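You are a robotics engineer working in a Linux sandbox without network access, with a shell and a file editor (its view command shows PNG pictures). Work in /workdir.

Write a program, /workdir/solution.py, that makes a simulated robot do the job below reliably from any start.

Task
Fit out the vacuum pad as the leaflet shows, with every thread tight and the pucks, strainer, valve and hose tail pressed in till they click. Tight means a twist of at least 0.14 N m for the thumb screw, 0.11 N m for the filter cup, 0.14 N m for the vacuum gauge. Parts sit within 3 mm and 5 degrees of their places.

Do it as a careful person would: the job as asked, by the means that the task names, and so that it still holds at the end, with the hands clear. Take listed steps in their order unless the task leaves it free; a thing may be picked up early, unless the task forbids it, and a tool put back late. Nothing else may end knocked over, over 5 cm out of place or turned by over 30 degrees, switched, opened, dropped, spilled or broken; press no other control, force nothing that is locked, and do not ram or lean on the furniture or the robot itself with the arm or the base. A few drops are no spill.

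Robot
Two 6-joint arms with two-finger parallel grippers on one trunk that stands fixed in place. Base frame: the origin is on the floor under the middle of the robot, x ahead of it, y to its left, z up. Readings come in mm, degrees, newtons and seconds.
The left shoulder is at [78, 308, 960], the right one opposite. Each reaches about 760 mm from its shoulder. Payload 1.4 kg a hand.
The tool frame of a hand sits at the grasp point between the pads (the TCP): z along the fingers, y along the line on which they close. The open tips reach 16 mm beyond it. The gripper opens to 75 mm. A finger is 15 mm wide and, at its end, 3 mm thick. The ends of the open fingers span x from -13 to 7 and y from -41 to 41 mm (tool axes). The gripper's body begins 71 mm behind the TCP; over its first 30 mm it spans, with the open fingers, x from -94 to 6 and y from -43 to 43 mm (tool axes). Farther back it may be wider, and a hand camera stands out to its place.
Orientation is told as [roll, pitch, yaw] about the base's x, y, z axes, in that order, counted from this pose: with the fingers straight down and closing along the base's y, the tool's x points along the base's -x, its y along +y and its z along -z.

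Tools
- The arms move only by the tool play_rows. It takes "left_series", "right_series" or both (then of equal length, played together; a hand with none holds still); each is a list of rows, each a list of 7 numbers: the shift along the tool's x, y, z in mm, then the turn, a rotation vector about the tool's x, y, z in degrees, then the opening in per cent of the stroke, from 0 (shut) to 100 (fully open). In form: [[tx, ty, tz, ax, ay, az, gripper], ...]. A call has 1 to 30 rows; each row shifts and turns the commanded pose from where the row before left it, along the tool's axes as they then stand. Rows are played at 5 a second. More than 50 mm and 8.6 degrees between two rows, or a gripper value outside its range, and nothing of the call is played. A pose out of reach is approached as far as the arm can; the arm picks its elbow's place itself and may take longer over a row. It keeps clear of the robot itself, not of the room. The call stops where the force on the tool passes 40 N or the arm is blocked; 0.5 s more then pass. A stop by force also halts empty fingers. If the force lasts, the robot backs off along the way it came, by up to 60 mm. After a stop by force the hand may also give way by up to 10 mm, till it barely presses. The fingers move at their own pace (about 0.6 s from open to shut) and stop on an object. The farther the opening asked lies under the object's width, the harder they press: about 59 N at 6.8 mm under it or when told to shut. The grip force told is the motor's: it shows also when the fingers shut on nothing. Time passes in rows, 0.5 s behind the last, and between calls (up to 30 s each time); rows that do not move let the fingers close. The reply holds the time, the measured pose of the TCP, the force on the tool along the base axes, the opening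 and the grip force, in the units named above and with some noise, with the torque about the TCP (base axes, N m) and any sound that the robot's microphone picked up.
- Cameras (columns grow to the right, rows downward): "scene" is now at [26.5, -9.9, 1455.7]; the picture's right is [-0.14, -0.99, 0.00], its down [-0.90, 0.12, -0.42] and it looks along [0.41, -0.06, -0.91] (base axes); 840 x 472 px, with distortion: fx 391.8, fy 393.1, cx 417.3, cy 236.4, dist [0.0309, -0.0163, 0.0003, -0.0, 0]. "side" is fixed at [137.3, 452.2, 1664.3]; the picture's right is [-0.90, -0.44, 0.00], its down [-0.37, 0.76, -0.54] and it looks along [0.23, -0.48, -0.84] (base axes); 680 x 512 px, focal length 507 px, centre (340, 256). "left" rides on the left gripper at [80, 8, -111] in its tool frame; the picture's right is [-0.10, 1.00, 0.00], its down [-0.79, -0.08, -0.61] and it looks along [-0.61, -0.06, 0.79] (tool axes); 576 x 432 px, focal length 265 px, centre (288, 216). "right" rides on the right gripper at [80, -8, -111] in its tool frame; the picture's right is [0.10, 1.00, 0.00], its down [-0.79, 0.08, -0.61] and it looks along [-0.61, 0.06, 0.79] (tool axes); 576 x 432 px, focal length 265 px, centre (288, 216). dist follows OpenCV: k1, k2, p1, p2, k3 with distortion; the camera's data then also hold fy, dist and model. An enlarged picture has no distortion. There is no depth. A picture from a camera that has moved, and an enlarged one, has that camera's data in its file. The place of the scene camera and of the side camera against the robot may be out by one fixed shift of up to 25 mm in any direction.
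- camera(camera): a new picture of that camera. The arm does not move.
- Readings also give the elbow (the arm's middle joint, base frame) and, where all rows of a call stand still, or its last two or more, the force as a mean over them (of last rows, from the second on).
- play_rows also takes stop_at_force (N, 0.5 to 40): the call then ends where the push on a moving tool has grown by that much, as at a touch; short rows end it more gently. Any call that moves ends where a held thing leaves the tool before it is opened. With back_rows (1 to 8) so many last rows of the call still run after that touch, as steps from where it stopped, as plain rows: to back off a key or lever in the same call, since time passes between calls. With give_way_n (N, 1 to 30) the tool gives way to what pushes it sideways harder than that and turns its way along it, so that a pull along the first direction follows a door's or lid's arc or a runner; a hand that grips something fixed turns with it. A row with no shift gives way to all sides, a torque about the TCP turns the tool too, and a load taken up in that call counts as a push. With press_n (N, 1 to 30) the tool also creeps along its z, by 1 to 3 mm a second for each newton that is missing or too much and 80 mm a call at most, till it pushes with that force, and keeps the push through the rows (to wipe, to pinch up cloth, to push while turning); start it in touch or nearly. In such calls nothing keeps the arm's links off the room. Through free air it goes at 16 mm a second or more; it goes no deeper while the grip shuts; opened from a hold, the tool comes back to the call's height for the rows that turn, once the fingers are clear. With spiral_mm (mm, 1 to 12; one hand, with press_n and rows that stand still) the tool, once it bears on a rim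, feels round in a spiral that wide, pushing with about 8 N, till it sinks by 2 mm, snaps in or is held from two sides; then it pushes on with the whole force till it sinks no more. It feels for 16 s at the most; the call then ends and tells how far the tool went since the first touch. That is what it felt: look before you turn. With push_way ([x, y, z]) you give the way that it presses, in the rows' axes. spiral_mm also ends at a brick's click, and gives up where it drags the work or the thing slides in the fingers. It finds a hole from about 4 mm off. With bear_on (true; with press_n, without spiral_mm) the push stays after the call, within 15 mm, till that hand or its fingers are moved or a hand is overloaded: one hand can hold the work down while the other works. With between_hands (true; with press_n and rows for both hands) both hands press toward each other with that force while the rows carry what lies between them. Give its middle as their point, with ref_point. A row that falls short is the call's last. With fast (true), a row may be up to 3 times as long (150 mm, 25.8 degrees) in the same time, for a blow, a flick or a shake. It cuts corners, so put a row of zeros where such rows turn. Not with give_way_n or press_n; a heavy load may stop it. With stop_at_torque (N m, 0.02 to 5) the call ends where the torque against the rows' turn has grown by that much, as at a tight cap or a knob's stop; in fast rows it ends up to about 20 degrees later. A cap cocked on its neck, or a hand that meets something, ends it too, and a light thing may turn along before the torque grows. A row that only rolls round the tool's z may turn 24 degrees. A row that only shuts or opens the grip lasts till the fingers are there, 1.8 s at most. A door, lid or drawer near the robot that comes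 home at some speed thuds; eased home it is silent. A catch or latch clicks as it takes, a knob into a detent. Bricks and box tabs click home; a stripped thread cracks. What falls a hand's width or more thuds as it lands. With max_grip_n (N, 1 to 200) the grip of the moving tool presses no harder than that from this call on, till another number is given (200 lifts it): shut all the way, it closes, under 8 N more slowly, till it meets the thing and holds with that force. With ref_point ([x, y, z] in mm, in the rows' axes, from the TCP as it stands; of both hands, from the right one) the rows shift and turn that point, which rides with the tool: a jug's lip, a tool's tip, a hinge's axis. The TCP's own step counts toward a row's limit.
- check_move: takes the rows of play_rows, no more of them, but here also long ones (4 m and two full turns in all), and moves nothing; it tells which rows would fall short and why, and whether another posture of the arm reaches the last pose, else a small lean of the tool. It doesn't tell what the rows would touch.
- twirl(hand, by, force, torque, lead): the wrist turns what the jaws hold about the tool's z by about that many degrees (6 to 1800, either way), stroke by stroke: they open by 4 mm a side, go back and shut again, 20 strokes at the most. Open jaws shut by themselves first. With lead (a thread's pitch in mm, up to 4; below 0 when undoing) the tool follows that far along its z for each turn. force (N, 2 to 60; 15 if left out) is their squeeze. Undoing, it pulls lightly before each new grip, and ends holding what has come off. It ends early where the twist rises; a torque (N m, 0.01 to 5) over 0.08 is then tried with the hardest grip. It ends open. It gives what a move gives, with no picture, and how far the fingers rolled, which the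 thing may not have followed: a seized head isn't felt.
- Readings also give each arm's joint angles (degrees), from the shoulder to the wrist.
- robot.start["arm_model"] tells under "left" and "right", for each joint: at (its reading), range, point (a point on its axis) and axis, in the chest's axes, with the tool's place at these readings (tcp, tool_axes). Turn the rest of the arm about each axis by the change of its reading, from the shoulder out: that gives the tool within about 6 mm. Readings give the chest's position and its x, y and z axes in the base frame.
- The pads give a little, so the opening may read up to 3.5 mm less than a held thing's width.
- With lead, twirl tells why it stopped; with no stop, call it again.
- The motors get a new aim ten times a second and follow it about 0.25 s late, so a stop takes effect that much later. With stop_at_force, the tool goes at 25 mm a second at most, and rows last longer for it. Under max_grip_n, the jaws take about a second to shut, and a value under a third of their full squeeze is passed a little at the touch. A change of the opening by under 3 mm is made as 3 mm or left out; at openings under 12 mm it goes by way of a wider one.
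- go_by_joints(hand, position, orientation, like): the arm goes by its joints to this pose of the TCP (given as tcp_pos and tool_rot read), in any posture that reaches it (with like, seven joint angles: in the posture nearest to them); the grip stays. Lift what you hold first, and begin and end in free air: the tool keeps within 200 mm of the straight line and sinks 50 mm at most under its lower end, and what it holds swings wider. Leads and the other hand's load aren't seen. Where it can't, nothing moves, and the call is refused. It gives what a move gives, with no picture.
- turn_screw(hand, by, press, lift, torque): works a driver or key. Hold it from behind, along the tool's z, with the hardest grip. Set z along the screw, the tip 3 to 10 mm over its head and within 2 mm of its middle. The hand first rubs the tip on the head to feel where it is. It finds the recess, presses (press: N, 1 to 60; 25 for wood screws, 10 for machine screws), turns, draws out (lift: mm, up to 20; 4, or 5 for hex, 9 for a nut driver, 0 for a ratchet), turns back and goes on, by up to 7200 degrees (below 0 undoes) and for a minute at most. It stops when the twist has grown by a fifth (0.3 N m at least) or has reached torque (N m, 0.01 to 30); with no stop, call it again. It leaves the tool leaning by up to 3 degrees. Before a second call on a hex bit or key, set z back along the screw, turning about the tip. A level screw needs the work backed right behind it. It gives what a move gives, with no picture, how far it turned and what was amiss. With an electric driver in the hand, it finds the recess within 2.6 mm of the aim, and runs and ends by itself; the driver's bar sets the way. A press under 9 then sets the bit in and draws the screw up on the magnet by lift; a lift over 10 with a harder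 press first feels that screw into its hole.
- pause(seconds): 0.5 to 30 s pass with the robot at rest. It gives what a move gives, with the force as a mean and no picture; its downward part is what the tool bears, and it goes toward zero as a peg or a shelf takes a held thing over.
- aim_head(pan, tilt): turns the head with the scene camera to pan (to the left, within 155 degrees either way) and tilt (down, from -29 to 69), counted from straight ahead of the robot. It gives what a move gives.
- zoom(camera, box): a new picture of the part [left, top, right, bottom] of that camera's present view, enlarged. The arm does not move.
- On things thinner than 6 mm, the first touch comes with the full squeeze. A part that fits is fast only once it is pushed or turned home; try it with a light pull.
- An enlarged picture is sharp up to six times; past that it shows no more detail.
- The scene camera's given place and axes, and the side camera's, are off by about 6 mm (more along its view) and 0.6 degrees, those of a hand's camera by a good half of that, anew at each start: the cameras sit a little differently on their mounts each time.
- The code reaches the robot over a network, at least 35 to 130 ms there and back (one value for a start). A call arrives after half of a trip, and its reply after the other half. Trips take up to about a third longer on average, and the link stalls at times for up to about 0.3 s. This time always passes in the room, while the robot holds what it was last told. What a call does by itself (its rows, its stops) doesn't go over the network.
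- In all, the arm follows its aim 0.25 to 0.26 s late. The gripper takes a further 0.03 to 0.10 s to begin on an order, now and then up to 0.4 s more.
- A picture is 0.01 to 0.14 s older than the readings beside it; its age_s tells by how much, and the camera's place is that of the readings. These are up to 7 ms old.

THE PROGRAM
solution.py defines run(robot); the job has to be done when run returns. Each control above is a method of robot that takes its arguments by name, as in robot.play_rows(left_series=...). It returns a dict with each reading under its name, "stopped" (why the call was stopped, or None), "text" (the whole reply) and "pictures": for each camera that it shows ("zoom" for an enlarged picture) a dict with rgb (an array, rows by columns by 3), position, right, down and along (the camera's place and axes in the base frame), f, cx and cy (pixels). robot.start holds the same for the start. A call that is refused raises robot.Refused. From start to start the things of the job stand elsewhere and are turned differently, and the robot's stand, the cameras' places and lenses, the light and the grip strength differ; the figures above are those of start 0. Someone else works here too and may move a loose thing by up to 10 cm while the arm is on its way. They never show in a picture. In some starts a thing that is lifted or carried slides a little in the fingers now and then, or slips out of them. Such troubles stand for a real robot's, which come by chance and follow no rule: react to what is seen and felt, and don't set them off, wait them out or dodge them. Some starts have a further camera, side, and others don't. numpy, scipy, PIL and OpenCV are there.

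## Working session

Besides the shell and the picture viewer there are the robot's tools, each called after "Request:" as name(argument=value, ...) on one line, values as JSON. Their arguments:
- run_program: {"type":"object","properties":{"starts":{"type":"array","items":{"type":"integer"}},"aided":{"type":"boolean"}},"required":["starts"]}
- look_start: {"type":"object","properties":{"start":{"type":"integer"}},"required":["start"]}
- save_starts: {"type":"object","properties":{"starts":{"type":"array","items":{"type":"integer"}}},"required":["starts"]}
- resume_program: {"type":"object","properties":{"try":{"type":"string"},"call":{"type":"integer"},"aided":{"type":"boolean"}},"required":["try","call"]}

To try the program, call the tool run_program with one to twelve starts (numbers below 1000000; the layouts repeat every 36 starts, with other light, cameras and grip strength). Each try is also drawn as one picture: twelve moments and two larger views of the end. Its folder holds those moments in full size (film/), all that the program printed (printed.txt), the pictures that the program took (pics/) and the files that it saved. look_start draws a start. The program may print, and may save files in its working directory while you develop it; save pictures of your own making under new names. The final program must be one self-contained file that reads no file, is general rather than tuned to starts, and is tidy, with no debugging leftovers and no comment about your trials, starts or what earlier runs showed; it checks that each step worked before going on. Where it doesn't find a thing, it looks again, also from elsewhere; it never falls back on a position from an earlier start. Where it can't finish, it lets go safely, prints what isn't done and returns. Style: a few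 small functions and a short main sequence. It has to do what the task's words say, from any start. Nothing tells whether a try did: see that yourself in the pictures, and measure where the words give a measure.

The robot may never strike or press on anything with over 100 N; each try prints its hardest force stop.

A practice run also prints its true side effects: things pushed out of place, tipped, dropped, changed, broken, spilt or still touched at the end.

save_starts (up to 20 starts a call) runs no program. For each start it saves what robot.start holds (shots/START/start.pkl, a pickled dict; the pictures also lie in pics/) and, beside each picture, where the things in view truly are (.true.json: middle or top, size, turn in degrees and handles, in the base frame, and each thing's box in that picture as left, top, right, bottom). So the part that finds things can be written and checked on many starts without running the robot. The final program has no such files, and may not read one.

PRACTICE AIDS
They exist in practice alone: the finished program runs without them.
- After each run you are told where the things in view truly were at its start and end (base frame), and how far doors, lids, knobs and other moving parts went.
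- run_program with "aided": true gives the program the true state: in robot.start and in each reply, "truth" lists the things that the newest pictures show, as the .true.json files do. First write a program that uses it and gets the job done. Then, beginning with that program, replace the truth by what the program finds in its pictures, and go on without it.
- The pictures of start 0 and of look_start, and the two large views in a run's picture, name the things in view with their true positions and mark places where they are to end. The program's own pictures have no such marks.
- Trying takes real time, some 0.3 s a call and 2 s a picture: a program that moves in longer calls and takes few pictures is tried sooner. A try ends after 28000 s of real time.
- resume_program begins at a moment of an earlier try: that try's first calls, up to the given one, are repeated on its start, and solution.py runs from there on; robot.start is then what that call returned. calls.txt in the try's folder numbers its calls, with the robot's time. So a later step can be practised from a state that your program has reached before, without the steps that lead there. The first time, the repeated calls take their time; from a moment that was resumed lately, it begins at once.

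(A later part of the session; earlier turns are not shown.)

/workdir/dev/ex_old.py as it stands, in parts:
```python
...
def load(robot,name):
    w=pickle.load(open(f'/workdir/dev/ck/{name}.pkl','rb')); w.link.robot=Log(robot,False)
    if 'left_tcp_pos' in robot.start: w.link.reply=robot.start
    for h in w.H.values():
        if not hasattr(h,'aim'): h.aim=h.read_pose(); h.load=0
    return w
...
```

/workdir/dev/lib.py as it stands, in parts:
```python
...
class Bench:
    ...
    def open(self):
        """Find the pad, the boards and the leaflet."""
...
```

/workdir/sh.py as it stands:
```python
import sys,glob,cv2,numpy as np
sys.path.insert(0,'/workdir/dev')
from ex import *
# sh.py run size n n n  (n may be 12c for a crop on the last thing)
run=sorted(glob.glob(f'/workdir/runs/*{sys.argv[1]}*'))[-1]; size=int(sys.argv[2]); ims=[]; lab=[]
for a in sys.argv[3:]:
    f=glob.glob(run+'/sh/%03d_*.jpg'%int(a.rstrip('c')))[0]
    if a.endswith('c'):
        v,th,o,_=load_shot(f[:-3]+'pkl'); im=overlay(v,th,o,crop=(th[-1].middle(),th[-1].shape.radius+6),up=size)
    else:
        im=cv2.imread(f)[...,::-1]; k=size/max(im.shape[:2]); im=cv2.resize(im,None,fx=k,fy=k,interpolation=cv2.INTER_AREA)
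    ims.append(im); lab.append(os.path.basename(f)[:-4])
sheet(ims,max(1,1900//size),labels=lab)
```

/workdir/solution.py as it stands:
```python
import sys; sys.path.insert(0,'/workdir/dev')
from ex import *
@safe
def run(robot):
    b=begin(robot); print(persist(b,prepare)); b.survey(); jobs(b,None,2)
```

```bash
cd /workdir; cut -c1-130 runs/034_start8/log.txt | grep -v "^found" | sed -n 216,600p | grep -v "^   #.*\(hover\|aim\|inspect\)\|rest/lean" | awk '/peck/{n++; if(n>4) next} !/peck/{if(n>4 && !/work|held/) {print "   ... pecks", n; n=0} else if(!/work|held/) n=0} {print}'
```

```text
take puck left 5.35 tilt 33.76 20.0 36.0
 seen puck 0.8 [ 0.8  0.7 -0. ] 43.76
 grip 18.5 [ 0.9  0.8  0.4 -0.1  0.1  0.1]
 held 0.78 [-2.8 -0.4  1.3 -0.3 25.3 -0. ]
arrive puck 5.2 tilt 35.35
 work pad 0.64 [ 0.4  1.8 -1.  -0.1  0.1  0.1]
 held 0.75 [ 0.4 -0.  -0.2  0.1 -5.3 -0. ]
  peck 9 [0. 0.] [-2.9  1.1  7.2  0.5  0.1 -0.3] 4.5
  peck 9 [-0.3  0.3] [ 0.9 -3.2  7.3 -0.6 -0.4 -0. ] 3.7
  peck 9 [ 0.1 -0.6] [-1.   1.   7.5  0.3 -0.  -0. ] 4.0
  peck 9 [0.5 0.6] [ 0.8  0.6  7.3  0.2 -0.  -0.1] 2.8
 work pad 0.63 [-0.4 -0.2  0.9  0.  -0.   0. ]
 held 0.75 [ 0.6  0.4 -0.1  0.   0.2  0. ]
 work pad 0.63 [ 0.5 -0.1  0.4 -0.1  0.  -0. ]
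 held 0.76 [-0.7 -0.5  0.1 -0.1  5.3 -0. ]
 work pad 0.64 [-0.6 -0.3 -0.3 -0.1  0.  -0. ]
   ... pecks 18
measure puck 0.21 [-0.1 -0.7  0.   0.  -0.   0. ]
   #49 measure
 work pad 0.68 [ 1.3  0.5  0.1  0.1 -0.1  0.2]
measure puck 0.25 [-0.2 -0.4 12.   0.  -0.   0. ]
   #50 measure
TROUBLE the puck is not on its seat 677.4
===== 6 puck 677.4
   #51 survey
 seen puck 0.82 [ 3.7  2.4 -3.7] 50.67
take puck right 6.07 tilt 30.67 20.0 36.0
 seen puck 0.82 [ 0.3 -0.7  0.1] 50.65
 grip 18.5 [ 1.   0.3  0.4 -0.1 -0.1  0.1]
 held 0.67 [-0.4  0.5  0.3 -0.  16.6 -0. ]
arrive puck 5.51 tilt 36.72
 work pad 0.64 [-1.1  0.1  0.4  0.1 -0.1  0.2]
 held 0.77 [-0.7  0.   0.4 -0.  16.9 -0. ]
  peck 9 [0. 0.] [ 1.   2.4 34.8 -1.5 -0.1  0.9] 12.0
  peck 9 [-0.3  0.3] [ 1.   2.2 34.2 -1.3 -0.3  0.9] 11.8
  peck 9 [ 0.1 -0.6] [ 0.9  1.8 34.1 -1.  -0.7  1. ] 12.4
  peck 9 [0.5 0.6] [ 1.1  1.9 34.  -1.  -0.7  1. ] 12.6
 work pad 0.66 [ 1.5 -1.1 -1.4  0.   0.1 -0.4]
 held 0.78 [  1.5   0.    0.4   0.  -25.    0. ]
 work pad 0.61 [-0.  -0.7  1.4  0.  -0.1  0.1]
 held 0.78 [-0.6  0.   0.1 -0.   4.6 -0. ]
 work pad 0.61 [-0.   0.4  0.7  0.  -0.   0.1]
 held 0.76 [ 1.2  0.1 -0.2 -0.  -4.9  0. ]
 work pad 0.61 [-1.1  1.3 -0.1  0.  -0.   0.2]
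 held 0.78 [-0.1  0.  -0.3 -0.   0.  -0. ]
   ... pecks 28
TROUBLE the puck does not find its hole 769.4
set down 49.98 [ 457.4 -335.4  784.7] tilt 22.84 51.0
   #59 survey
 seen puck 0.87 [1.5 2.8 0.1] 50.55
take puck right 6.16 tilt 30.55 20.0 36.0
 seen puck 0.85 [-1.6 -2.1  0.1] 50.53
 grip 18.5 [ 2.4 -1.7  1.1  0.2  0.3 -0. ]
 held 0.61 [ 0.9  0.7  0.5 -0.  17.3  0. ]
arrive puck 5.79 tilt 37.65
 work pad 0.64 [-0.4 -0.3  0.3  0.  -0.   0.1]
 held 0.79 [  0.6  -0.1   0.1   0.  -10.3  -0. ]
  peck 9 [0. 0.] [ 0.5 -0.4  8.7  0.3 -0.2  0.1] 1.8
  peck 9 [-0.3  0.3] [-0.8 -0.6  9.3 -0.  -0.1  0.1] 2.7
  peck 9 [ 0.1 -0.6] [ 0.2 -0.4  5.5  0.5 -0.5  0.1] 0.5
 work pad 0.59 [ 1.1 -1.   0.7  0.  -0.1 -0.2]
measure puck 0.87 [ 0.7 -0.3  5.7  0.2  0.   0. ]
   #63 measure
 work pad 0.76 [ 0.3  0.7 -0.3  0.2  0.2 -0.2]
  poke 4.12 [-1.3, -1.4, 3.2] [ 0.7 -0.3 -1.1] 63.23
  poke 8.25 [-0.1, -1.1, 8.4] [ 0.6 -0.3 -0.5] 62.12
   << heard: snap
  poke 12.38 [0.6, 0.6, 12.4] [ 0.3 -0.2 -1.3] 61.63
 work pad 0.66 [ 0.  -0.7  0.  -0.  -0.   0.1]
measure puck 0.83 [-0.6 -0.1  1.9 -0.  -0.1  0. ]
   #64 measure
===== 7 strainer 840.2
 seen strainer 0.85 [ 0.4 -1.4 -0.1] 0.1
take strainer right 5.05 tilt 0.1 19.0 35.0
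 seen strainer 0.84 [-0.3  0.7  0.1] 0.16
 grip 17.4 [ 1.3 -0.6  1.8  0.2  0.3 -0.2]
 held 0.81 [-1.5  0.5  0.2 -3.  -3.5 -0. ]
arrive strainer 0.5 tilt 4.72
 work pad 0.67 [-1.3  2.4 -0.5 -0.3  0.1  0.3]
 held 0.73 [-0.1  0.2  0.   2.4  2.8  0. ]
  peck 9 [0. 0.] [-1.  -0.7  8.4 -0.   0.2  0.1] 5.3
  peck 9 [-0.3  0.3] [-0.4 -0.2  8.4  0.1  0.1 -0.1] 5.3
  peck 9 [ 0.1 -0.6] [-1.1 -0.2  8.3 -0.   0.1  0.3] 6.2
  peck 9 [0.5 0.6] [ 3.   3.6  8.5  0.5 -0.5  0.2] 6.1
 work pad 0.68 [ 0.2 -0.3  0.7  0.1 -0.  -0.1]
 held 0.72 [ 0.2 -0.1 -0.1 -0.6 -0.7  0. ]
 work pad 0.64 [ 1.1 -1.   0.2 -0.  -0.  -0.2]
   ... pecks 7
measure strainer 0.79 [-0.3  0.4  0.8  0.1  0.   0. ]
   #69 measure
 work pad 0.71 [-0.2 -0.6 -0.8 -0.   0.  -0. ]
  poke 4.12 [-1.2, -1.3, 2.4] [-0.6 -0.3  0.1] 62.43
  poke 8.25 [-0.8, 0.6, 7.5] [-0.9  0.1 -0.5] 62.51
  poke 12.38 [-0.2, 0.5, 10.5] [-1.   0.1 -0.9] 62.0
   << heard: snap
  poke 16.5 [-0.7, 0.0, 15.8] [-1.8  0.3 -1.2] 61.09
 work pad 0.65 [-0.2  0.7  0.6  0.  -0.1  0.1]
measure strainer 0.77 [-0.  -0.1  1.   0.1 -0.   0. ]
   #70 measure
===== 8 long strip 895.1
 seen long strip 0.83 [ 0.1 -1.  -2.5] 4.47
take long strip left 4.3 tilt 13.1 12 28
 seen long strip 0.34 [-12.4  10.6  -0. ] 4.49
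TROUBLE the long strip is not where it was 905.7
   #73 survey
 seen long strip 0.91 [-0.8 -1.4 -8.6] 9.35
TROUBLE no way to take the long strip 924.5
===== 9 short strip 924.5
   #75 survey
 seen short strip 0.86 [-0.5 -0.1 -5.1] 7.68
take short strip left 6.31 tilt 17.61 12 28
 seen short strip 0.87 [ 2.3  0.1 -0.1] 7.01
 grip 10.4 [ 1.8  0.  -2.1 -0.1  0.5  0. ]
 held 0.85 [0.5 0.3 1.1 0.  5.3 0. ]
arrive short strip 1.31 tilt 14.83
 work pad 0.53 [  3.2 -10.6   0.7   0.3   0.3  -0.2]
 held 0.81 [-0.5 -0.   0.1  0.  -1.3 -0. ]
  in [-30.3 -22.9   4.1  -4.9  -6.   -1.8]
  end [-28.7 -25.8   2.9  -5.4  -5.2  -1.6]
   << heard: pop
  wall [-36.5 -27.2   0.9  -7.7  -7.   -0.3]
  laid [-35.8 -28.1  -0.6   4.4  -6.4   0.8]
TROUBLE the left arm did not get to its aim 994.2
   #79 survey
 work pad 0.61 [-1.2  0.6 -0.7 -0.1  0.1 -0.1]
measure short strip 0.21 [ 3.6 -3.   2.1  0.3 -0.  -0. ]
   #80 measure
 work pad 0.6 [ 2.4 -0.6  0.4 -0.2 -0.   0.2]
measure short strip 0.15 [ 1.8 -3.8 -0.3 -0.1  0.2  0.1]
   #81 measure
TROUBLE the short strip is not on its seat 1015.7
===== 10 short strip 1015.7
   #82 survey
 seen short strip 0.85 [-1.2  0.7 -2.5] 4.46
take short strip left 3.85 tilt 4.46 12 28
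 seen short strip 0.87 [0.3 0.6 0.1] 4.14
 grip 10.4 [ 0.3  0.5  0.3 -0.1  0.2 -0.1]
 held 0.83 [ 2.6  0.3 -0.9 -0.   1.7  0.1]
arrive short strip 0.42 tilt 1.66
 work pad 0.55 [-1.3  0.2 -1.2 -0.  -0.2  0.1]
 held 0.83 [ 0.   0.  -0.1  0.  -0.   0.1]
  in [ -2.1  -1.3   5.6 -11.8   2.1   0.2]
  end [ 11.3   2.1   6.3 -11.5   0.4  -0.1]
  wall [  9.    6.7   2.6 -10.7  -1.4  -0.4]
  laid [ 7.6  5.5  1.4  1.  -1.6 -0.1]
 work pad 0.53 [ 0.9 -0.2  0.9 -0.1 -0.1  0. ]
measure short strip 0.74 [-1.5  0.8  9.7 -0.5  0.4 -0. ]
   #86 measure
 work pad 0.57 [ 0.1 -0.3 -0.   0.  -0.1 -0.2]
measure short strip 0.88 [ 6.8  0.7  2.  -0.2 -2.  -0.2]
   #87 measure
TROUBLE the short strip is not on its seat 1071.2
   #88 survey
 seen short strip 0.9 [-0.6  0.  -3.4] 19.26
take short strip right 11.33 tilt 19.26 12 19
 seen short strip 0.8 [ 0.3 -0.5  0.1] 19.33
 grip 11.8 [ 1.5 -0.1 -0.2 -0.1  0.2  0.2]
 held 0.82 [ 1.  -0.7  1.6  0.  -4.1 -0.2]
arrive short strip 0.45 tilt 4.55
 work pad 0.56 [-1.  -0.3  0.2  0.   0.   0.1]
 held 0.83 [-0.3  0.1 -1.4  0.1  4.7  0.3]
  in [ -4.4   0.3   6.8 -11.6   2.8   0.3]
  end [  2.8  -0.8   6.8 -11.5   2.3   0.3]
  wall [  5.6   3.8   2.  -12.   -1.    0. ]
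  laid [ 4.2  0.3  0.4 -0.1 -0.7 -0.1]
 work pad 0.6 [ 1.7 -0.5  0.4  0.1 -0.  -0.2]
measure short strip 0.81 [ 4.7  0.5  8.7 -0.3 -1.7  0.1]
   #92 measure
 work pad 0.61 [-0.9  1.8  0.7  0.1  0.   0.3]
measure short strip 0.78 [ 5.5  0.9 13.  -1.6 -0.4  0. ]
   #93 measure
TROUBLE the short strip is not on its seat 1133.8
===== 11 long strip 1133.8
   #94 survey
 seen long strip 0.87 [-2.1  0.3 -3.6] 10.74
TROUBLE no way to take the long strip 1153.6
   #96 survey
 seen long strip 0.89 [-2.8 -3.1 -1.6] 10.7
TROUBLE no way to take the long strip 1172.4
===== 12 fence 1172.4
   #98 survey
 seen fence 0.78 [ 0.7 -0.9 -5.2] 7.25
take fence left 3.23 tilt 17.25 16 32
 seen fence 0.71 [-9.9  2.3  0.1] 7.03
take fence left 2.96 tilt 17.03 16 32
 seen fence 0.72 [ 7.5 -0.5  0.1] 7.33
take fence left 3.06 tilt 17.33 16 32
 seen fence 0.75 [0.  2.1 0. ] 6.94
 grip 15.1 [ 1.5  0.6  1.2 -0.2  0.2 -0. ]
 held 0.8 [ 4.  -0.1 -0.7  0.1  7.5 -0.1]
arrive fence 1.46 tilt 17.35
 work pad 0.55 [ 1.1 -0.2  0.6 -0.1  0.   0.1]
 held 0.72 [-1.  -0.   0.3 -0.1  1.  -0.2]
  peck 12 [0. 0.] [ 2.8  5.   7.4  0.8 -0.7 -0.1] 2.3
 work pad 0.54 [ 0.1 -2.3  1.   0.1 -0.4 -0. ]
measure fence 0.67 [-0.4  5.2  8.7 -0.4 -1.1 -0. ]
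   #104 measure
 work pad 0.67 [-1.3  1.8 -0.8 -0.1  0.4 -0.2]
measure fence 0.78 [ 0.5  5.4  4.2 -0.1 -0.9  0.1]
   #105 measure
TROUBLE the fence is not on its seat 1220.2
   #106 survey
 seen fence 0.76 [-7.3 -2.  -2.8] 1.31
take fence right 3.29 tilt 9.85 16 32
 seen fence 0.67 [ 1.5 14.8  0.1] 1.52
take fence right 3.41 tilt 9.72 16 32
 seen fence 0.67 [-1.7 11.9  0.1] 3.13
take fence left 3.72 tilt 10.89 16 32
 seen fence 0.55 [  3.3 -15.3   0. ] 3.13
TROUBLE the fence is not where it was 1258.9
===== 13 cartridge 1258.9
   #111 survey
 seen cartridge 0.83 [ 1.  -0.2 -0.2] 0.15
take cartridge right 2.01 tilt 0.15 18.0 34.0
 seen cartridge 0.66 [-0.5 -0.9 -0.1] 0.46
 grip 16.8 [ 1.3 -3.   2.3  0.7  0.1 -0.2]
 held 0.4 [-1.5  3.8  0.4 25.2  3.  -0. ]
arrive cartridge 3.66 tilt 25.38
 work manifold 0.59 [-0.6  0.7 -0.7 -0.1  0.1  0.1]
 held 0.28 [ 0.1  3.4  0.6 25.1  3.  -0. ]
  peck 11 [0. 0.] [-0.1 -2.8  7.  -0.3  0.1 -0.2] 6.3
 work manifold 0.7 [ 1.5 -1.1  0.8  0.  -0.  -0.2]
measure cartridge 0.47 [-0.5 -0.7  0.4 -0.   0.   0. ]
   #115 measure
 work manifold 0.71 [-0.5  0.8  0.1 -0.1  0.   0.4]
  poke 4.0 [-0.1, 0.5, 5.6] [ 0.2 -0.2 -0.2] 89.88
  poke 8.0 [-0.3, 0.0, 8.8] [-0.1 -0.2 -0.3] 89.65
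  poke 12.0 [-0.2, 0.3, 12.8] [-0.6 -0.3  0.1] 89.32
  poke 16.0 [0.0, 0.8, 16.0] [-0.7 -0.4 -0.3] 89.42
  poke 20.0 [-1.3, 0.2, 20.2] [-0.5 -0.9 -0.5] 89.12
 work manifold 0.67 [ 0.5 -0.9 -0.4 -0.1  0.1 -0.3]
measure cartridge 0.85 [-0.3 -0.  -0.2  0.2  0.1  0. ]
   #116 measure
===== 14 cup 1319.0
 seen cup 0.78 [ 1.1 -1.3 -0.2] 0.24
take cup right 2.19 tilt 0.24 36.0 52.0
 seen cup 0.74 [-0.5  0.4 -0. ] 0.3
 grip 35.3 [ 0.3 -1.1  1.9  0.2  0.   0.1]
 held 0.73 [-1.   1.4  0.4 -1.8 -0.7  0. ]
arrive cup 0.38 tilt 2.03
 work manifold 0.69 [-0.6  1.1 -0.4 -0.1  0.   0.2]
 held 0.51 [-1.2  1.7  0.3  3.9  1.2 -0. ]
  peck 30 [0. 0.] [-1.  -1.5 22.8  0.1  0.2  0.4] 0.1
  peck 6 [0. 0.] [-1.4 -1.3  7.1  0.   0.1 -0.1] 6.1
  peck 6 [-0.3  0.3] [ 1.3 -1.6  6.7 -0.2 -0.4  0. ] 7.8
  peck 6 [ 0.1 -0.6] [ 1.3 -1.9  6.6 -0.2 -0.4 -0.2] 8.1
 work manifold 0.66 [ 0.  -0.8 -0.1 -0.   0.1 -0.3]
 held 0.58 [ 0.9 -0.8 -0.3 -2.7 -0.9  0. ]
 work manifold 0.65 [ 0.3 -0.1  0.4 -0.   0.  -0.1]
 held 0.64 [ 0.1 -0.1 -0.3 -3.7 -1.3  0. ]
 work manifold 0.66 [-0.5 -1.1 -0.3 -0.   0.  -0. ]
 held 0.62 [-0.3  2.1  0.1  0.5  0.1 -0. ]
 work manifold 0.67 [-0.2  0.3  0.  -0.   0.1 -0. ]
 held 0.62 [-0.2 -0.4 -0.6 -1.7 -0.5  0. ]
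   ... pecks 29
TROUBLE the cup does not find its hole 1398.5
set down 42.03 [ 344.8 -352.9  794.1] tilt 5.86 0.0
   #124 survey
 seen cup 0.78 [-0.2 -0.6  0.3] 0.14
take cup right 2.05 tilt 0.14 36.0 52.0
 seen cup 0.75 [ 0.6 -0.8  0. ] 0.29
 grip 0 [ 2.4 -0.1  3.6 -0.2  0.4  0.1]
TROUBLE the fingers missed the cup 1432.0
===== 15 gauge 1432.0
```

```bash
cd /workdir; for r in 011_start7 012_start7 013_start7; do echo "== $r"; ls runs/$r; head -c 2500 runs/$r/printed.txt; done; grep -l spiral runs/*/*.py runs/*/calls.txt dev/*.py dev/src_ctx*/* 2>/dev/null; python3 -c "import mujoco" 
```

```text
== 011_start7
calls.txt
close.pkl
film
film.png
pics
printed.txt
solution.py
pad [458.92 -69.15 751.37] 0.9105727499717591 [3 2]
 cal 0.34 [ 1.41 -7.33  5.43]; cal 0.48 [  0.4  -14.88   7.88]; cal 0.34 [-4.73 -8.99 10.35]; cal 0.41 [ -2.49 -13.83   1.47]; cal 0.28 [8.64 5.26 2.67]; cal 0.38 [6.62 2.31 4.31]; cal 0.36 [ 3.02  2.77 -1.41]; cal 0.33 [7.56 2.49 2.01]; cal 0.36 [-0.94  3.95  4.95];
 [0. 0. 0. 0. 0. 0. 0. 0. 0. 0. 0. 0. 0. 0. 0. 0. 0. 0. 0. 0. 0. 0.]
[-0.82  1.35  4.09 -0.37 -0.2  -0.25]
[-0.03  1.86  1.92 -0.66  0.01 -0.07]
[ 0.38  1.14 -0.55 -0.26  0.02  0.03]
[ 0.47 -0.53 -1.81  0.14  0.12  0.02]
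[ 0.31 -1.8  -1.79  0.44  0.11 -0.08]
[ 0.39 -1.72 -1.6   0.44  0.22  0.01]
[ 0.53 -1.57 -1.52  0.44  0.12  0.02]
 p [ 0.46 -1.5  -1.52  0.44  0.12  0.02]
 p [ 0.53 -1.58 -1.62  0.44  0.13  0.12]
[ 1.63  1.9  -4.32  0.43  0.   -0.17]
[ 1.15 -1.01 -0.24  0.15  0.04  0.23]
[-0.26 -1.12  0.01  0.04  0.03  0.13]
[-0.33 -0.08 -0.28 -0.16 -0.08  0.04]
[ 0.32 -0.26  0.12 -0.06 -0.07  0.14]
[-0.25 -0.4   0.05 -0.06  0.02  0.03]
[-0.54  1.1   1.74 -0.26 -0.09 -0.06]
 p [-0.39  1.24  1.82 -0.26 -0.09 -0.06]
 p [-0.46  1.32  1.91 -0.26 -0.09 -0.06]
[-3.05 -0.01  4.26 -0.87 -0.11 -0.36]
[0.62 0.74 1.07 0.04 0.03 0.13]
[0.55 0.66 0.98 0.04 0.03 0.13]
[0.19 0.59 0.89 0.04 0.03 0.13]
[ 0.06  1.43  0.82 -0.27  0.   -0.17]
[-0.11  0.82  0.28 -0.17  0.   -0.17]
[-0.04  0.74  0.18 -0.17  0.   -0.17]
 p [-0.05  0.44  0.01 -0.07  0.   -0.17]
 p [ 0.    0.46 -0.6  -0.07  0.   -0.17]
[-0.75 -1.7  -1.1   0.65  0.16  0.42]
[-0.16 -1.34 -2.66  0.34  0.13  0.12]
[ 0.06 -1.28 -2.67  0.33  0.09 -0.28]
[ 0.57 -0.89 -2.32  0.23  0.   -0.17]
[ 0.36 -0.81 -2.22  0.23  0.   -0.17]
[-0.05 -0.77 -1.81  0.14  0.12  0.02]
[-0.55 -0.56 -1.81  0.24 -0.18  0.05]
 p [-0.47 -0.47 -1.62  0.14 -0.18  0.05]
 p [-0.46 -0.31 -1.43  0.14 -0.18  0.05]
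157.1 192
== 012_start7
calls.txt
film
film.png
fr.pkl
pics
printed.txt
solution.py
== 013_start7
calls.txt
close.pkl
film
film.png
pics
printed.txt
solution.py
pad [458.89 -69.19 751.35] 0.9087649520327068 [3 2]
 cal 0.73 [ 1.41 -7.27  5.37]; cal 0.84 [-1.92 -4.8   1.57]; cal 0.81 [-0.13  0.78  1.95]; cal 0.85 [-1.   -0.84  0.2 ]; cal 0.84 [ 2.32 -1.11 -0.13]; cal 0.72 [0.14 0.24 0.22]; cal 0.79 [ 0.52 -1.85  0.08]; cal 0.69 [-0.43  0.76 -0.46]; cal 0.8 [-1.07  0.85  0.51];
 [ 0.44  0.33  0.49 -3.02 -0.5   1.41 -8.83  4.24 -4.01 -0.57 -0.29 -0.7  -0.69 -3.69 -3.64  0.43 -0.1  -0.02 -0.09 -0.03  0.67  0.21]
110.8 156
runs/015_start8/solution.py
runs/016_start8/solution.py
runs/025_start8/solution.py
```

```bash
cd /workdir; python3 sh.py 034_start8 380 16c 18c 19c 36c 37c 44c 45c 46c 47c 48c 112c 113c 114c 119c 120c
```

```text
(no output)
```

View /workdir/pics/m.png

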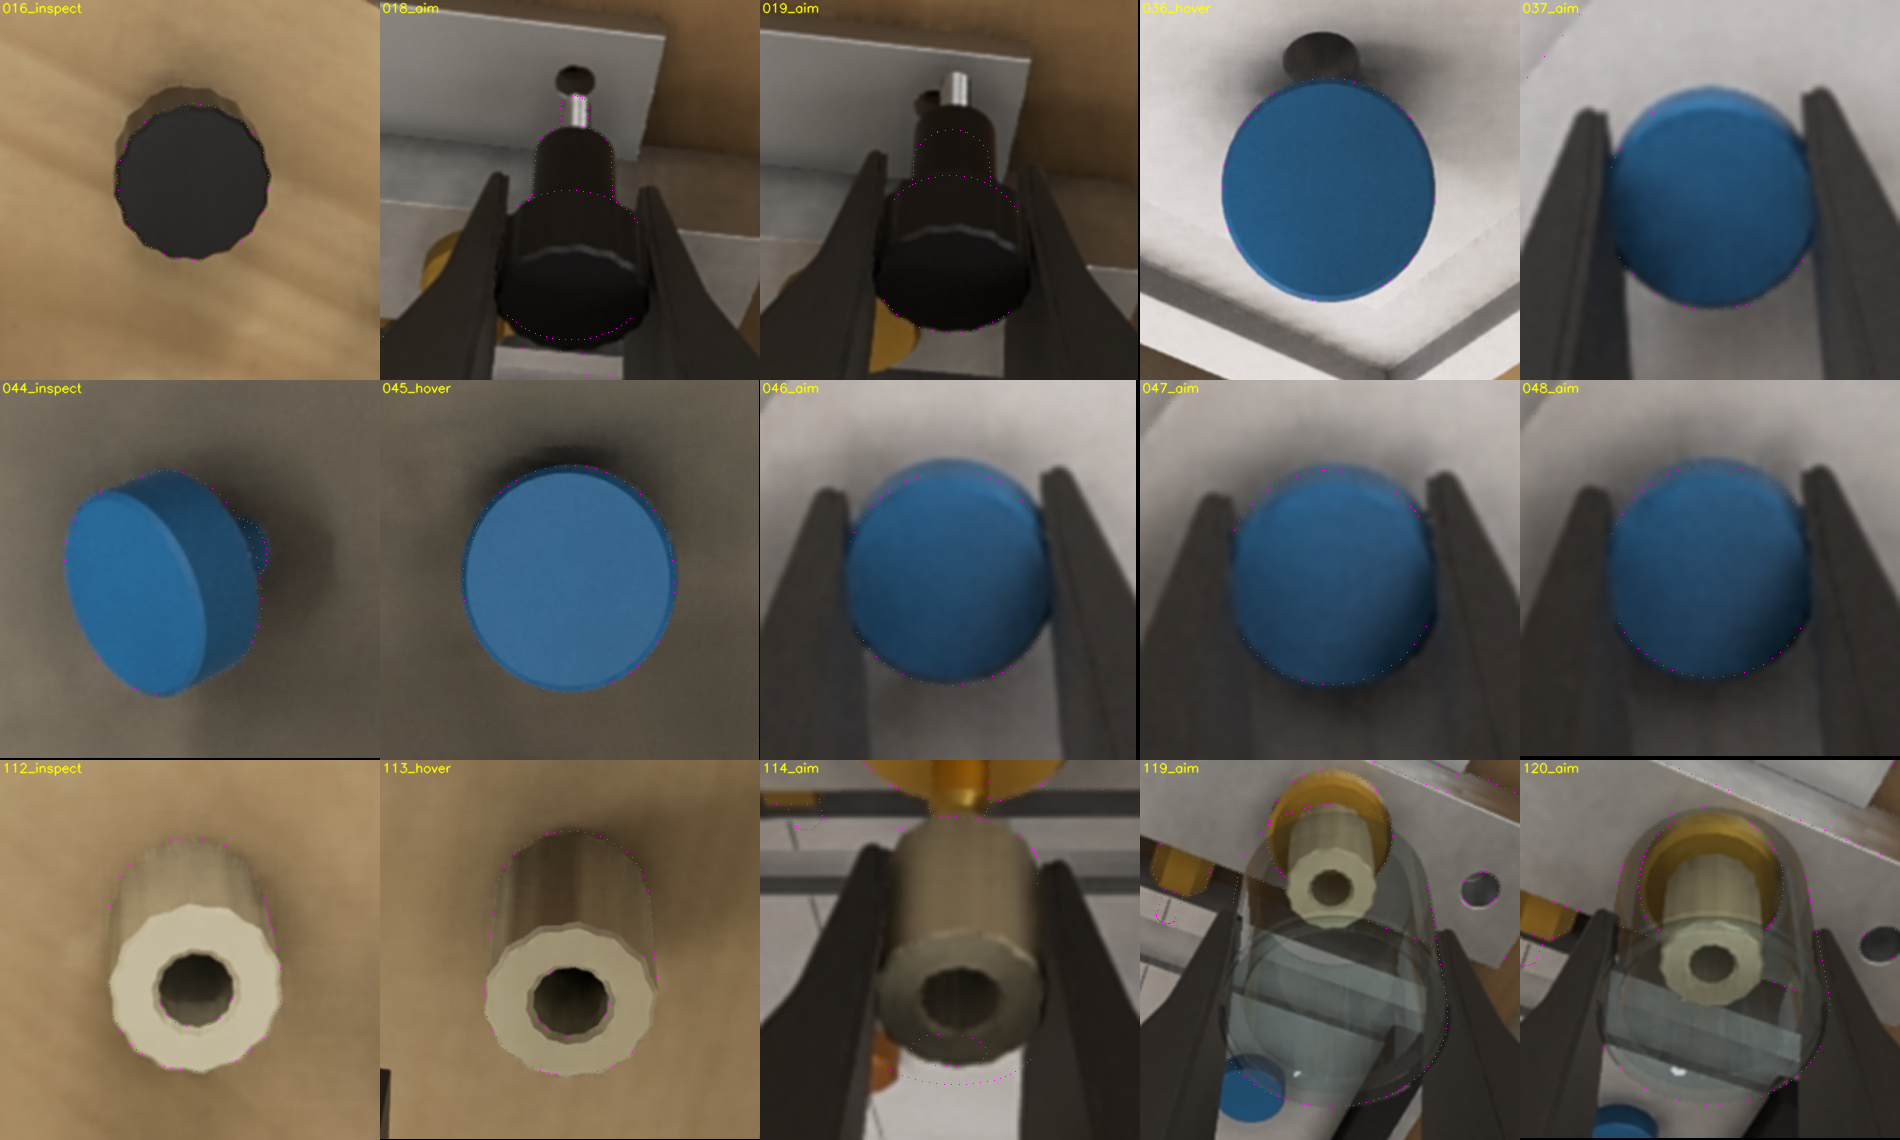

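```bash
cd /workdir; for r in 016_start8 025_start8; do echo "== $r"; grep -n -B3 -A6 spiral runs/$r/solution.py | cut -c1-220 | head -40; head -c 2600 runs/$r/printed.txt; done; echo; cat runs/012_start7/solution.py | tail -32; python3 -c "import mujoco; print(mujoco.__version__)"; python3 -c "import numba; print(numba.__version__)"; which gcc
```

```text
== 016_start8
10-    pre=lambda pad,y,z: pad.T@pose([0,-109+y,-17+z])@inv(ih)
11-    over(h,pre(w.pad,-18,14),900)
12-    w.pad,ih=both(h,w,'manifold',ih,label='hover'); print(settle(h,pre(w.pad,-16,1),3))
13:    r=still(h,6,press_n=6,spiral_mm=3,push_way=way(h,unit(w.pad.T[:3,1]-.0*Z))); state(h,r,'spiral')
14-    pad,ih=both(h,w,'manifold',ih,label='in')
15-    r=release(h,56); state(h,r,'rel')
16-    man=Thing('manifold',w.pad.T@pose([0,-109,-17])); v=h.look(man.middle(),100); print(fit(w.pad,[v],h.fingers()+[man],(2,1))[0],fit(man,[v],h.fingers(),(2,2))[0],gap(w.pad.T,man.T)); shot(v,[man,w.pad],'done')
17-    w.man=man
18-    sc=Thing('screw',pose([*truth(w,[320,-400,0])[:2],w.z0+18])); g=round_grasp(h,sc.T,26,10,prefer=0)
19-    ih=fetch(h,sc,g,22,[],ang=(1,1,0),spread=(3,3,1,.5,.5,.1))
20-    ih,G=peg(h,w,'screw',ih,pose([-40,-145,-11]),14,26,[man],label='screw'); w.ih=ih;w.G=G; save(w,'s8s')
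21:    r=still(h,4,press_n=6,spiral_mm=3); state(h,r,'spiral')
22-    pad,ih=both(h,w,'screw',ih,[man],80,'in')
23-    r=h.link.call('twirl',hand='right',by=1800,force=15,torque=.2,lead=1); state(h,r,'twirl')
24-    pad,ih=both(h,w,'screw',ih,[man],80,'twirled')
seen manifold 0.7 [-0.62 -2.2   1.32] 0.3
 at grasp [-1.5   0.21  0.07 -0.09  0.19  0.  ]
 grip 35.8 54.9 
 held 0.66 [ 0.18 -0.12 -0.13 -0.25  0.14 -0.26]  [-1.3, -0.2, -6.5]
 both 0.7 [ 0.32  0.55 -0.14 -0.05 -0.3  -0.05] 0.69 [-0.1   0.02  0.1   0.1   0.    0.  ] in pad [  -1.49 -126.38    8.34    0.24   -0.56    0.06]
[ 0.56  0.36 -1.19  0.06 -0.04 -0.  ]
  spiral t 97.7 [ 425.73 -164.26  791.68] F [0.8, -0.6, -2.7] Tq [0.09, -0.02, 0.04] w 35.8 stop stopped in row 6 (right hand): it sank and bears again, or is held from two sides; the commanded pose is now the measured one the right tool went since the first touch: [-0.2, 5.5, 2.4]
 both 0.34 [ 0.99  1.29 -0.86 -0.1   0.11 -0.27] 0.7 [ 0.44 -0.   -0.58  0.41 -1.58  0.29] in pad [  -0.96 -106.09  -12.1    -5.56   -0.57    0.08]
  rel t 100.2 [ 421.55 -166.    830.6 ] F [0.8, 0.0, -0.5] Tq [0.02, -0.01, 0.02] w 55.7 stop None 
0.3576667999290391 0.19811639359531671 [   0.69 -109.2   -17.08    0.42    0.19   -0.03]
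seen screw 0.67 [ 2.94 -3.34 -1.34] 0.7
 at grasp [ 0.18 -0.53 -1.25  0.27 -0.11  0.09]
 grip 20.7 55.1 
 held 0.74 [-0.34  0.05  0.36 -0.06  0.53  0.04]  [0.6, 0.3, -0.2]
 both 0.36 [ 0.58  1.78 -0.42  0.59 -0.24 -0.12] 0.75 [-0.06 -0.01  0.14 -0.1   0.11 -0.02] in pad [ -38.09 -146.72   23.01   -0.72    0.17   40.12]
 settle [-0.11  0.09 -1.02  0.09 -0.14 -0.18]
checkpoint s8s after call 44 t 119.3
  spiral t 137.1 [ 371.56 -204.1   805.31] F [0.8, 2.1, 6.6] Tq [-0.4, -0.04, 0.0] w 20.7 stop None the right tool went since the first touch: [0.3, 2.1, -3.3]
 both 0.82 [ 0.72  0.79 -0.8  -0.69  0.23  0.  ] 0.67 [-0.23 -0.11  0.11 -0.08  0.24 -0.05] in pad [ -39.48 -144.75   -7.29    0.22    0.18   39.56]
  twirl t 217.8 [ 373.97 -200.28  822.44] F [-0.3, -0.1, 0.3] Tq [-0.03, -0.05, 0.01] w 0.0 stop the grip shut on nothing fingers rolled: 460.0 | strokes: 4
 both 0.75 [ 0.45  1.98 -0.42 -0.75  0.08  0.07] 0.14 [-0.13  0.2  -0.08  0.02  0.02 -0.  ] in pad [ -36.6  -141.03    9.33    0.09   -2.79  122.62]
== 025_start8
10-    for n in range(20):
11-        o=rng.uniform(-1.5,1.5,2)*(n>2); h.settle(at(*o,11.5),.8); a=e(); h.line(at(*o,4.5),1.8,rest=1); print(o,a,e(),h.reading('ft_force')[2])
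12-    for o in ([2.5,0],[0,-2.5],[-2,2]):
13:        h.line(at(*o,22)); h.go(at(*o,20)); h.settle(at(*o,11)); t0=w.link.reply['time']; r=still(h,3,press_n=3,spiral_mm=4,push_way=way(h,-Z)); print(e(),r['time']-t0,txt(r),r['stopped']); h.aim=h.read_pose()
14-    press(h,w,'puck',ih,G); release(h,28); O.append(check(h,w,Thing('puck',w.pad.T@G),O,'puck'))
15-    for kind,xy,goal in (('long strip',(460,236),pose([0,60,1.5])),('long strip',(429,278),pose([0,-60,1.5])@turn(Z,180)),('short strip',(460,192),pose([-75,0,1.5])@turn(Z,90))):
16-        t=Thing(kind,pose([*truth(w,[*xy,0])[:2],w.z0+24.5])); gs=np.array([pose([0,0,3])@turn(Z,a)@turn(Y,b)@pose(axes=DOWN)@pose([0,0,-12.5]) for a in (0,180) for b in (0,)])
17-        ih=fetch(h,t,gs[best_yaw(h,t.T@gs).argmax()],12,[],ang=(1,1,2),spread=(3,3,1,.5,.5,3),slack=14)
18-        O.append(lay(h,w,kind,ih,goal,O,'strip'))
19-    t=Thing('fence',pose([*truth(w,[460,100,0])[:2],w.z0+18])); gs=np.array([pose([0,0,28])@turn(Z,a)@pose(axes=DOWN)@pose([0,0,-6]) for a in (0,180)])
seen puck 0.85 [-2.95  3.15  1.29] 0.9
 grip 0.0 held 0.29 [ 0.07 -0.08  0.01  0.26  0.01  0.01] 
 both 0.74 [ 0.31  1.64 -0.66  0.08 -0.03  0.07] 0.07 in pad [-39.39  25.05  19.29  -0.21  -0.08 -50.17]
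[ 0. -0.] [-0.59  0.67 10.52] [-2.08 -0.62  4.42] 0.1
[-0. -0.] [ 0.88 -0.16 11.29] [ 0.6  -0.18  5.59] 1.3
[0. 0.] [ 0.98  0.48 13.  ] [-1.97 -0.72  3.91] 0.2
[0.32 0.69] [ 1.17  1.06 15.02] [-1.45  0.08  3.31] 0.4
[0.13 1.31] [ 0.14  1.26 10.71] [-1.34  0.66  1.32] 1.0
[ 0.95 -1.49] [ 1.62 -1.42 11.39] [-1.66 -1.45  0.9 ] -0.4
[ 1.07 -1.4 ] [ 1.09 -1.08 10.9 ] [ 2.19 -0.52  5.78] 0.5
[ 0.69 -0.97] [ 2.07 -0.84 13.28] [-1.14 -1.09  2.11] 0.7
[1.09 0.12] [ 0.53 -0.09 12.11] [ 0.51 -0.53  4.09] 0.6
[-0.6  -0.23] [-0.46  0.43 11.81] [-3.06 -1.29  1.21] 0.0
[-1.42 -1.13] [-1.86 -0.97 11.32] [-2.78 -1.    3.21] 0.0
[0.51 0.44] [-0.09  0.41  8.42] [-3.1   0.11  1.33] 0.4
[ 0.35 -0.35] [ 6.1  -0.12 19.65] [-3.06 -1.19  1.23] 0.7
[1.49 1.44] [ 2.83  1.62 13.29] [-0.4  -0.01  2.89] 1.3
[0.56 0.45] [ 0.71  0.57 12.01] [-2.47 -0.86  2.52] 0.6
[ 0.57 -0.33] [-0.71  0.63  9.81] [ 1.21 -0.79  4.46] 1.3
[-1.09  0.66] [ 0.56  0.55 13.4 ] [-3.12 -0.22  3.62] 1.0
[ 0.08 -0.57] [ 0.7  -0.31 10.9 ] [-0.33 -0.65  5.3 ] 0.7
[-0.04  1.17] [ 0.49  1.18 11.51] [-3.49  0.11  2.03] 0.8
[ 1.3  -0.43] [ 2.47 -0.66 13.29] [ 0.45 -0.36  4.19] 1.0
[ 2.25  1.45 -6.22] 18.19999999999999 the left tool went since the first touch: [0.3, 0.0, 0.1] None
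[ 5.84 -0.25 -6.23] 19.19999999999999 the left tool went since the first touch: [0.2, -0.1, -0.1] None
[-0.07  1.07 -6.36] 18.599999999999994 the left tool went since the first touch: [0.3, -0.1, 0.0] None
  4 7.8 -7.3  ;  8 12.0 -8.1  ;  12 15.9 -8.9  ;  16 18.6 -9.3  ;  22 22.5 -10.3  ;  28 27.2 -11.7  ;
 check puck 0.7 0.08 [-30.95  26.51  -1.59   0.66   0.87 -49.41]
seen long strip 0.72 [-2.29 -0.62 -0.01] 0.9
 grip 10.4 held 0.91 [-0.37  0.17 -2.36  0.41 -1.99  0.35] 
 both 0.72 [ 0.17 -0.63 -0.95  0.11  0.07 -0.02] 0.83 in pad [ -5.11  59.52  26.06 -11.88   2.2    0.27]
   above [ -4.01  -1.69  11.75 -12.     2.49   0.31] [-2.4, 1.1, 0.4]
   in [ -3.9   -1.83   7.03 -11.99   2.39   0.3 ] [-2.5, 0.8, 0.5]
   end [  0.51  -1.48   7.97 -11.7    2.41   0.38] [-4.9, 0.3, 0.3]
   flat [  0.37  -0.97   5.27 -12.24   0.69   0.02] [0.6, -0.7, 2.6]
   wall [  0.77   2.18   3.85 -11.87  -0.02  -0.49] [0.9, -1.7, 0.8]
   rolled [-1.01  2.94  0.88  0.45  0.15 -0.09] [-3.1, 1.7, 1.7]
   pressed [-0.68  0.56  0.42  0.16  0.02  0.02] [-2.1, 1.3, 6.0]
 check long strip 0.69 0.89 [-0.41 60.43  1.05  5.39 -0.91  0.28]
seen long strip 0.71 [ 0.36  0.48 -0.1
import sys; sys.path.insert(0,'/workdir/dev')
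from ex import *
def run(robot):
    R=Log(robot,False); link=Link(R); H={k:Hand(link,k) for k in SIDES}
    park(H['left']); h=H['right']; out=[]
    for T in (pose([440,-150,850],DOWN)@turn(Z,40),):
        joints_to(h,T); q0=inverse(1,T)[0]; cur=q0.copy()
        def go(qs,tag):
            nonlocal cur
            h.play(forward(1,np.array([cur]+list(qs)))); cur=qs[-1].copy(); out.append((tag,link.reply['time'],cur-q0,inverse(1,h.read_pose())[0]-q0,h.reading('ft_force')))
        for s in [1]*8+[-1]*16+[1]*10: go([cur+s*.2*np.array([1,-1,1,1,1,1])],'tri')
        for k in range(4): link.call('pause',seconds=3); out.append(('pause',link.reply['time'],cur-q0,inverse(1,h.read_pose())[0]-q0,h.reading('ft_force')))
        rng=np.random.default_rng(0)
        for name,amps in (('none',[0]),('d1',[1.2,-1,.8,-.6,.45,-.3,.15,0]),('d2',[1,1,-.8,-.8,.6,.6,-.45,-.45,.3,.3,-.15,-.15,0]),('same',[-1.5,-1.5,-1,-.5,0])):
            for k in range(5):
                go([q0+rng.normal(size=6)*1.2]*2,'away')
                go([q0+a*np.ones(6) for a in amps],name)
    pickle.dump(out,open('fr.pkl','wb'))
3.10.0Traceback (most recent call last):
  File "<string>", line 1, in <module>
    import numba; print(numba.__version__)
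    ^^^^^^^^^^^^
ModuleNotFoundError: No module named 'numba'
which: no gcc in (/usr/local/sbin:/usr/local/bin:/usr/sbin:/usr/bin:/sbin:/bin)
```

```bash
cd /workdir; python3 - <<'E'
import pickle,numpy as np
np.set_printoptions(precision=2,suppress=True,linewidth=200,floatmode='fixed',sign=' ')
for tag,t,c,q,f in pickle.load(open('runs/012_start7/fr.pkl','rb')):
    if tag!='away': print(tag[:4],c[0].round(1),q if tag=='tri' else '',q-c)
E
```

```text
tri 0.2 [-0.12 -0.41  0.33  0.48 -0.22 -0.32] [-0.32 -0.21  0.13  0.28 -0.42 -0.52]
tri 0.4 [ 0.15 -0.55  0.56  0.33  0.22 -0.15] [-0.25 -0.15  0.16 -0.07 -0.18 -0.55]
tri 0.6 [ 0.40 -0.51  0.54  0.39  0.27  0.40] [-0.20  0.09 -0.06 -0.21 -0.33 -0.20]
tri 0.8 [ 0.48 -0.55  0.61  0.47  0.47  0.48] [-0.32  0.25 -0.19 -0.33 -0.33 -0.32]
tri 1.0 [ 0.66 -0.60  1.33  0.39  0.49  0.46] [-0.34  0.40  0.33 -0.61 -0.51 -0.54]
tri 1.2 [ 0.86 -0.55  1.26  0.49  0.90  0.57] [-0.34  0.65  0.06 -0.71 -0.30 -0.63]
tri 1.4 [ 1.07 -0.76  1.51  0.99  0.99  1.18] [-0.33  0.64  0.11 -0.41 -0.41 -0.22]
tri 1.6 [ 1.28 -0.71  1.43  1.18  1.31  1.30] [-0.32  0.89 -0.17 -0.42 -0.29 -0.30]
tri 1.4 [ 1.35 -0.74  1.49  1.14  1.31  1.38] [-0.05  0.66  0.09 -0.26 -0.09 -0.02]
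tri 1.2 [ 1.21 -0.66  1.36  1.25  1.23  1.33] [ 0.01  0.54  0.16  0.05  0.03  0.13]
tri 1.0 [ 1.08 -0.66  1.12  1.27  1.21  1.30] [ 0.08  0.34  0.12  0.27  0.21  0.30]
tri 0.8 [ 0.90 -0.68  1.10  1.01  0.91  1.22] [ 0.10  0.12  0.30  0.21  0.11  0.42]
tri 0.6 [ 0.77 -0.59  0.76  1.12  0.94  1.08] [ 0.17  0.01  0.16  0.52  0.34  0.48]
tri 0.4 [ 0.52 -0.64  0.62  0.66  0.66  0.53] [ 0.12 -0.24  0.22  0.26  0.26  0.13]
tri 0.2 [ 0.43 -0.64  0.37  0.55  0.66  0.53] [ 0.23 -0.44  0.17  0.35  0.46  0.33]
tri 0.0 [ 0.38 -0.53  0.22  0.60  0.66  0.49] [ 0.38 -0.53  0.22  0.60  0.66  0.49]
tri -0.2 [ 0.07 -0.63  0.36  0.03  0.20  0.26] [ 0.27 -0.83  0.56  0.23  0.40  0.46]
tri -0.4 [-0.06 -0.28 -0.03  0.06  0.20  0.14] [ 0.34 -0.68  0.37  0.46  0.60  0.54]
tri -0.6 [-0.33 -0.17 -0.09 -0.43 -0.22 -0.03] [ 0.27 -0.77  0.51  0.17  0.38  0.57]
tri -0.8 [-0.47 -0.11 -0.11 -0.48 -0.22 -0.07] [ 0.33 -0.91  0.69  0.32  0.58  0.73]
tri -1.0 [-0.75  0.20 -0.28 -0.91 -0.68 -0.74] [ 0.25 -0.80  0.72  0.09  0.32  0.26]
tri -1.2 [-0.92  0.34 -0.33 -1.00 -0.68 -0.91] [ 0.28 -0.86  0.87  0.20  0.52  0.29]
tri -1.4 [-1.37  0.77 -0.95 -1.19 -1.19 -1.26] [ 0.03 -0.63  0.45  0.21  0.21  0.14]
tri -1.6 [-1.42  1.04 -1.22 -1.18 -1.19 -1.30] [ 0.18 -0.56  0.38  0.42  0.41  0.30]
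tri -1.4 [-1.39  0.96 -1.17 -1.21 -1.11 -1.27] [ 0.01 -0.44  0.23  0.19  0.29  0.13]
tri -1.2 [-1.27  0.93 -1.05 -1.30 -1.11 -1.25] [-0.07 -0.27  0.15 -0.10  0.09 -0.05]
tri -1.0 [-1.09  1.01 -1.11 -0.79 -0.99 -1.18] [-0.09  0.01 -0.11  0.21  0.01 -0.18]
tri -0.8 [-1.02  0.89 -0.74 -0.98 -1.07 -1.21] [-0.22  0.09  0.06 -0.18 -0.27 -0.41]
tri -0.6 [-0.79  0.99 -0.89 -0.75 -0.82 -1.09] [-0.19  0.39 -0.29 -0.15 -0.22 -0.49]
tri -0.4 [-0.71  0.85 -0.59 -0.78 -0.84 -1.01] [-0.31  0.45 -0.19 -0.38 -0.44 -0.61]
tri -0.2 [-0.62  0.88 -0.47 -0.55 -0.69 -0.51] [-0.42  0.68 -0.27 -0.35 -0.49 -0.31]
tri 0.0 [-0.32  0.56  0.23 -0.51 -0.41 -0.42] [-0.32  0.56  0.23 -0.51 -0.41 -0.42]
tri 0.2 [ 0.04  0.55  0.23 -0.28 -0.03 -0.16] [-0.16  0.75  0.03 -0.48 -0.23 -0.36]
tri 0.4 [ 0.16  0.43  0.35 -0.36 -0.08 -0.04] [-0.24  0.83 -0.05 -0.76 -0.48 -0.44]
paus 0.4  [-0.23  0.78  0.03 -0.79 -0.48 -0.44]
paus 0.4  [-0.21  0.74  0.08 -0.80 -0.48 -0.42]
paus 0.4  [-0.18  0.80 -0.03 -0.67 -0.43 -0.38]
paus 0.4  [-0.14  0.74  0.05 -0.69 -0.43 -0.34]
none 0.0  [ 0.07  0.39  0.06  0.04 -0.39  0.06]
none 0.0  [ 0.37  0.48 -0.43 -0.44 -0.14  0.17]
none 0.0  [-0.38  0.50 -0.38 -0.47 -0.00 -0.18]
none 0.0  [ 0.04  0.48 -0.19  0.54 -0.17  0.24]
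none 0.0  [ 0.37  0.47 -0.14 -0.36 -0.14  0.17]
d1 0.0  [-0.13  0.42  0.17  0.13 -0.00 -0.03]
d1 0.0  [ 0.25  0.13  0.45 -0.08 -0.03  0.35]
d1 0.0  [ 0.14  0.36 -0.40  0.32 -0.06  0.14]
d1 0.0  [ 0.03  0.63  0.15 -0.01 -0.08  0.03]
d1 0.0  [ 0.04  0.22  0.37 -0.09 -0.03  0.04]
d2 0.0  [ 0.09  0.18 -0.10 -0.02 -0.08  0.19]
d2 0.0  [ 0.06  0.42 -0.03 -0.11 -0.06 -0.04]
d2 0.0  [ 0.03  0.39  0.09  0.15 -0.06 -0.07]
d2 0.0  [-0.13  0.53  0.04 -0.10 -0.17 -0.24]
d2 0.0  [-0.00  0.45  0.10  0.26  0.05  0.10]
same 0.0  [-0.23 -0.31 -0.19 -0.44 -0.39 -0.43]
same 0.0  [-0.30 -0.52 -0.07 -0.54 -0.29 -0.70]
same 0.0  [-0.33 -0.85 -0.46 -0.32 -0.26 -0.54]
same 0.0  [-0.26  0.08 -1.13  0.03 -0.45 -0.46]
same 0.0  [-0.32 -0.71 -0.21 -0.49 -0.60 -0.62]
```

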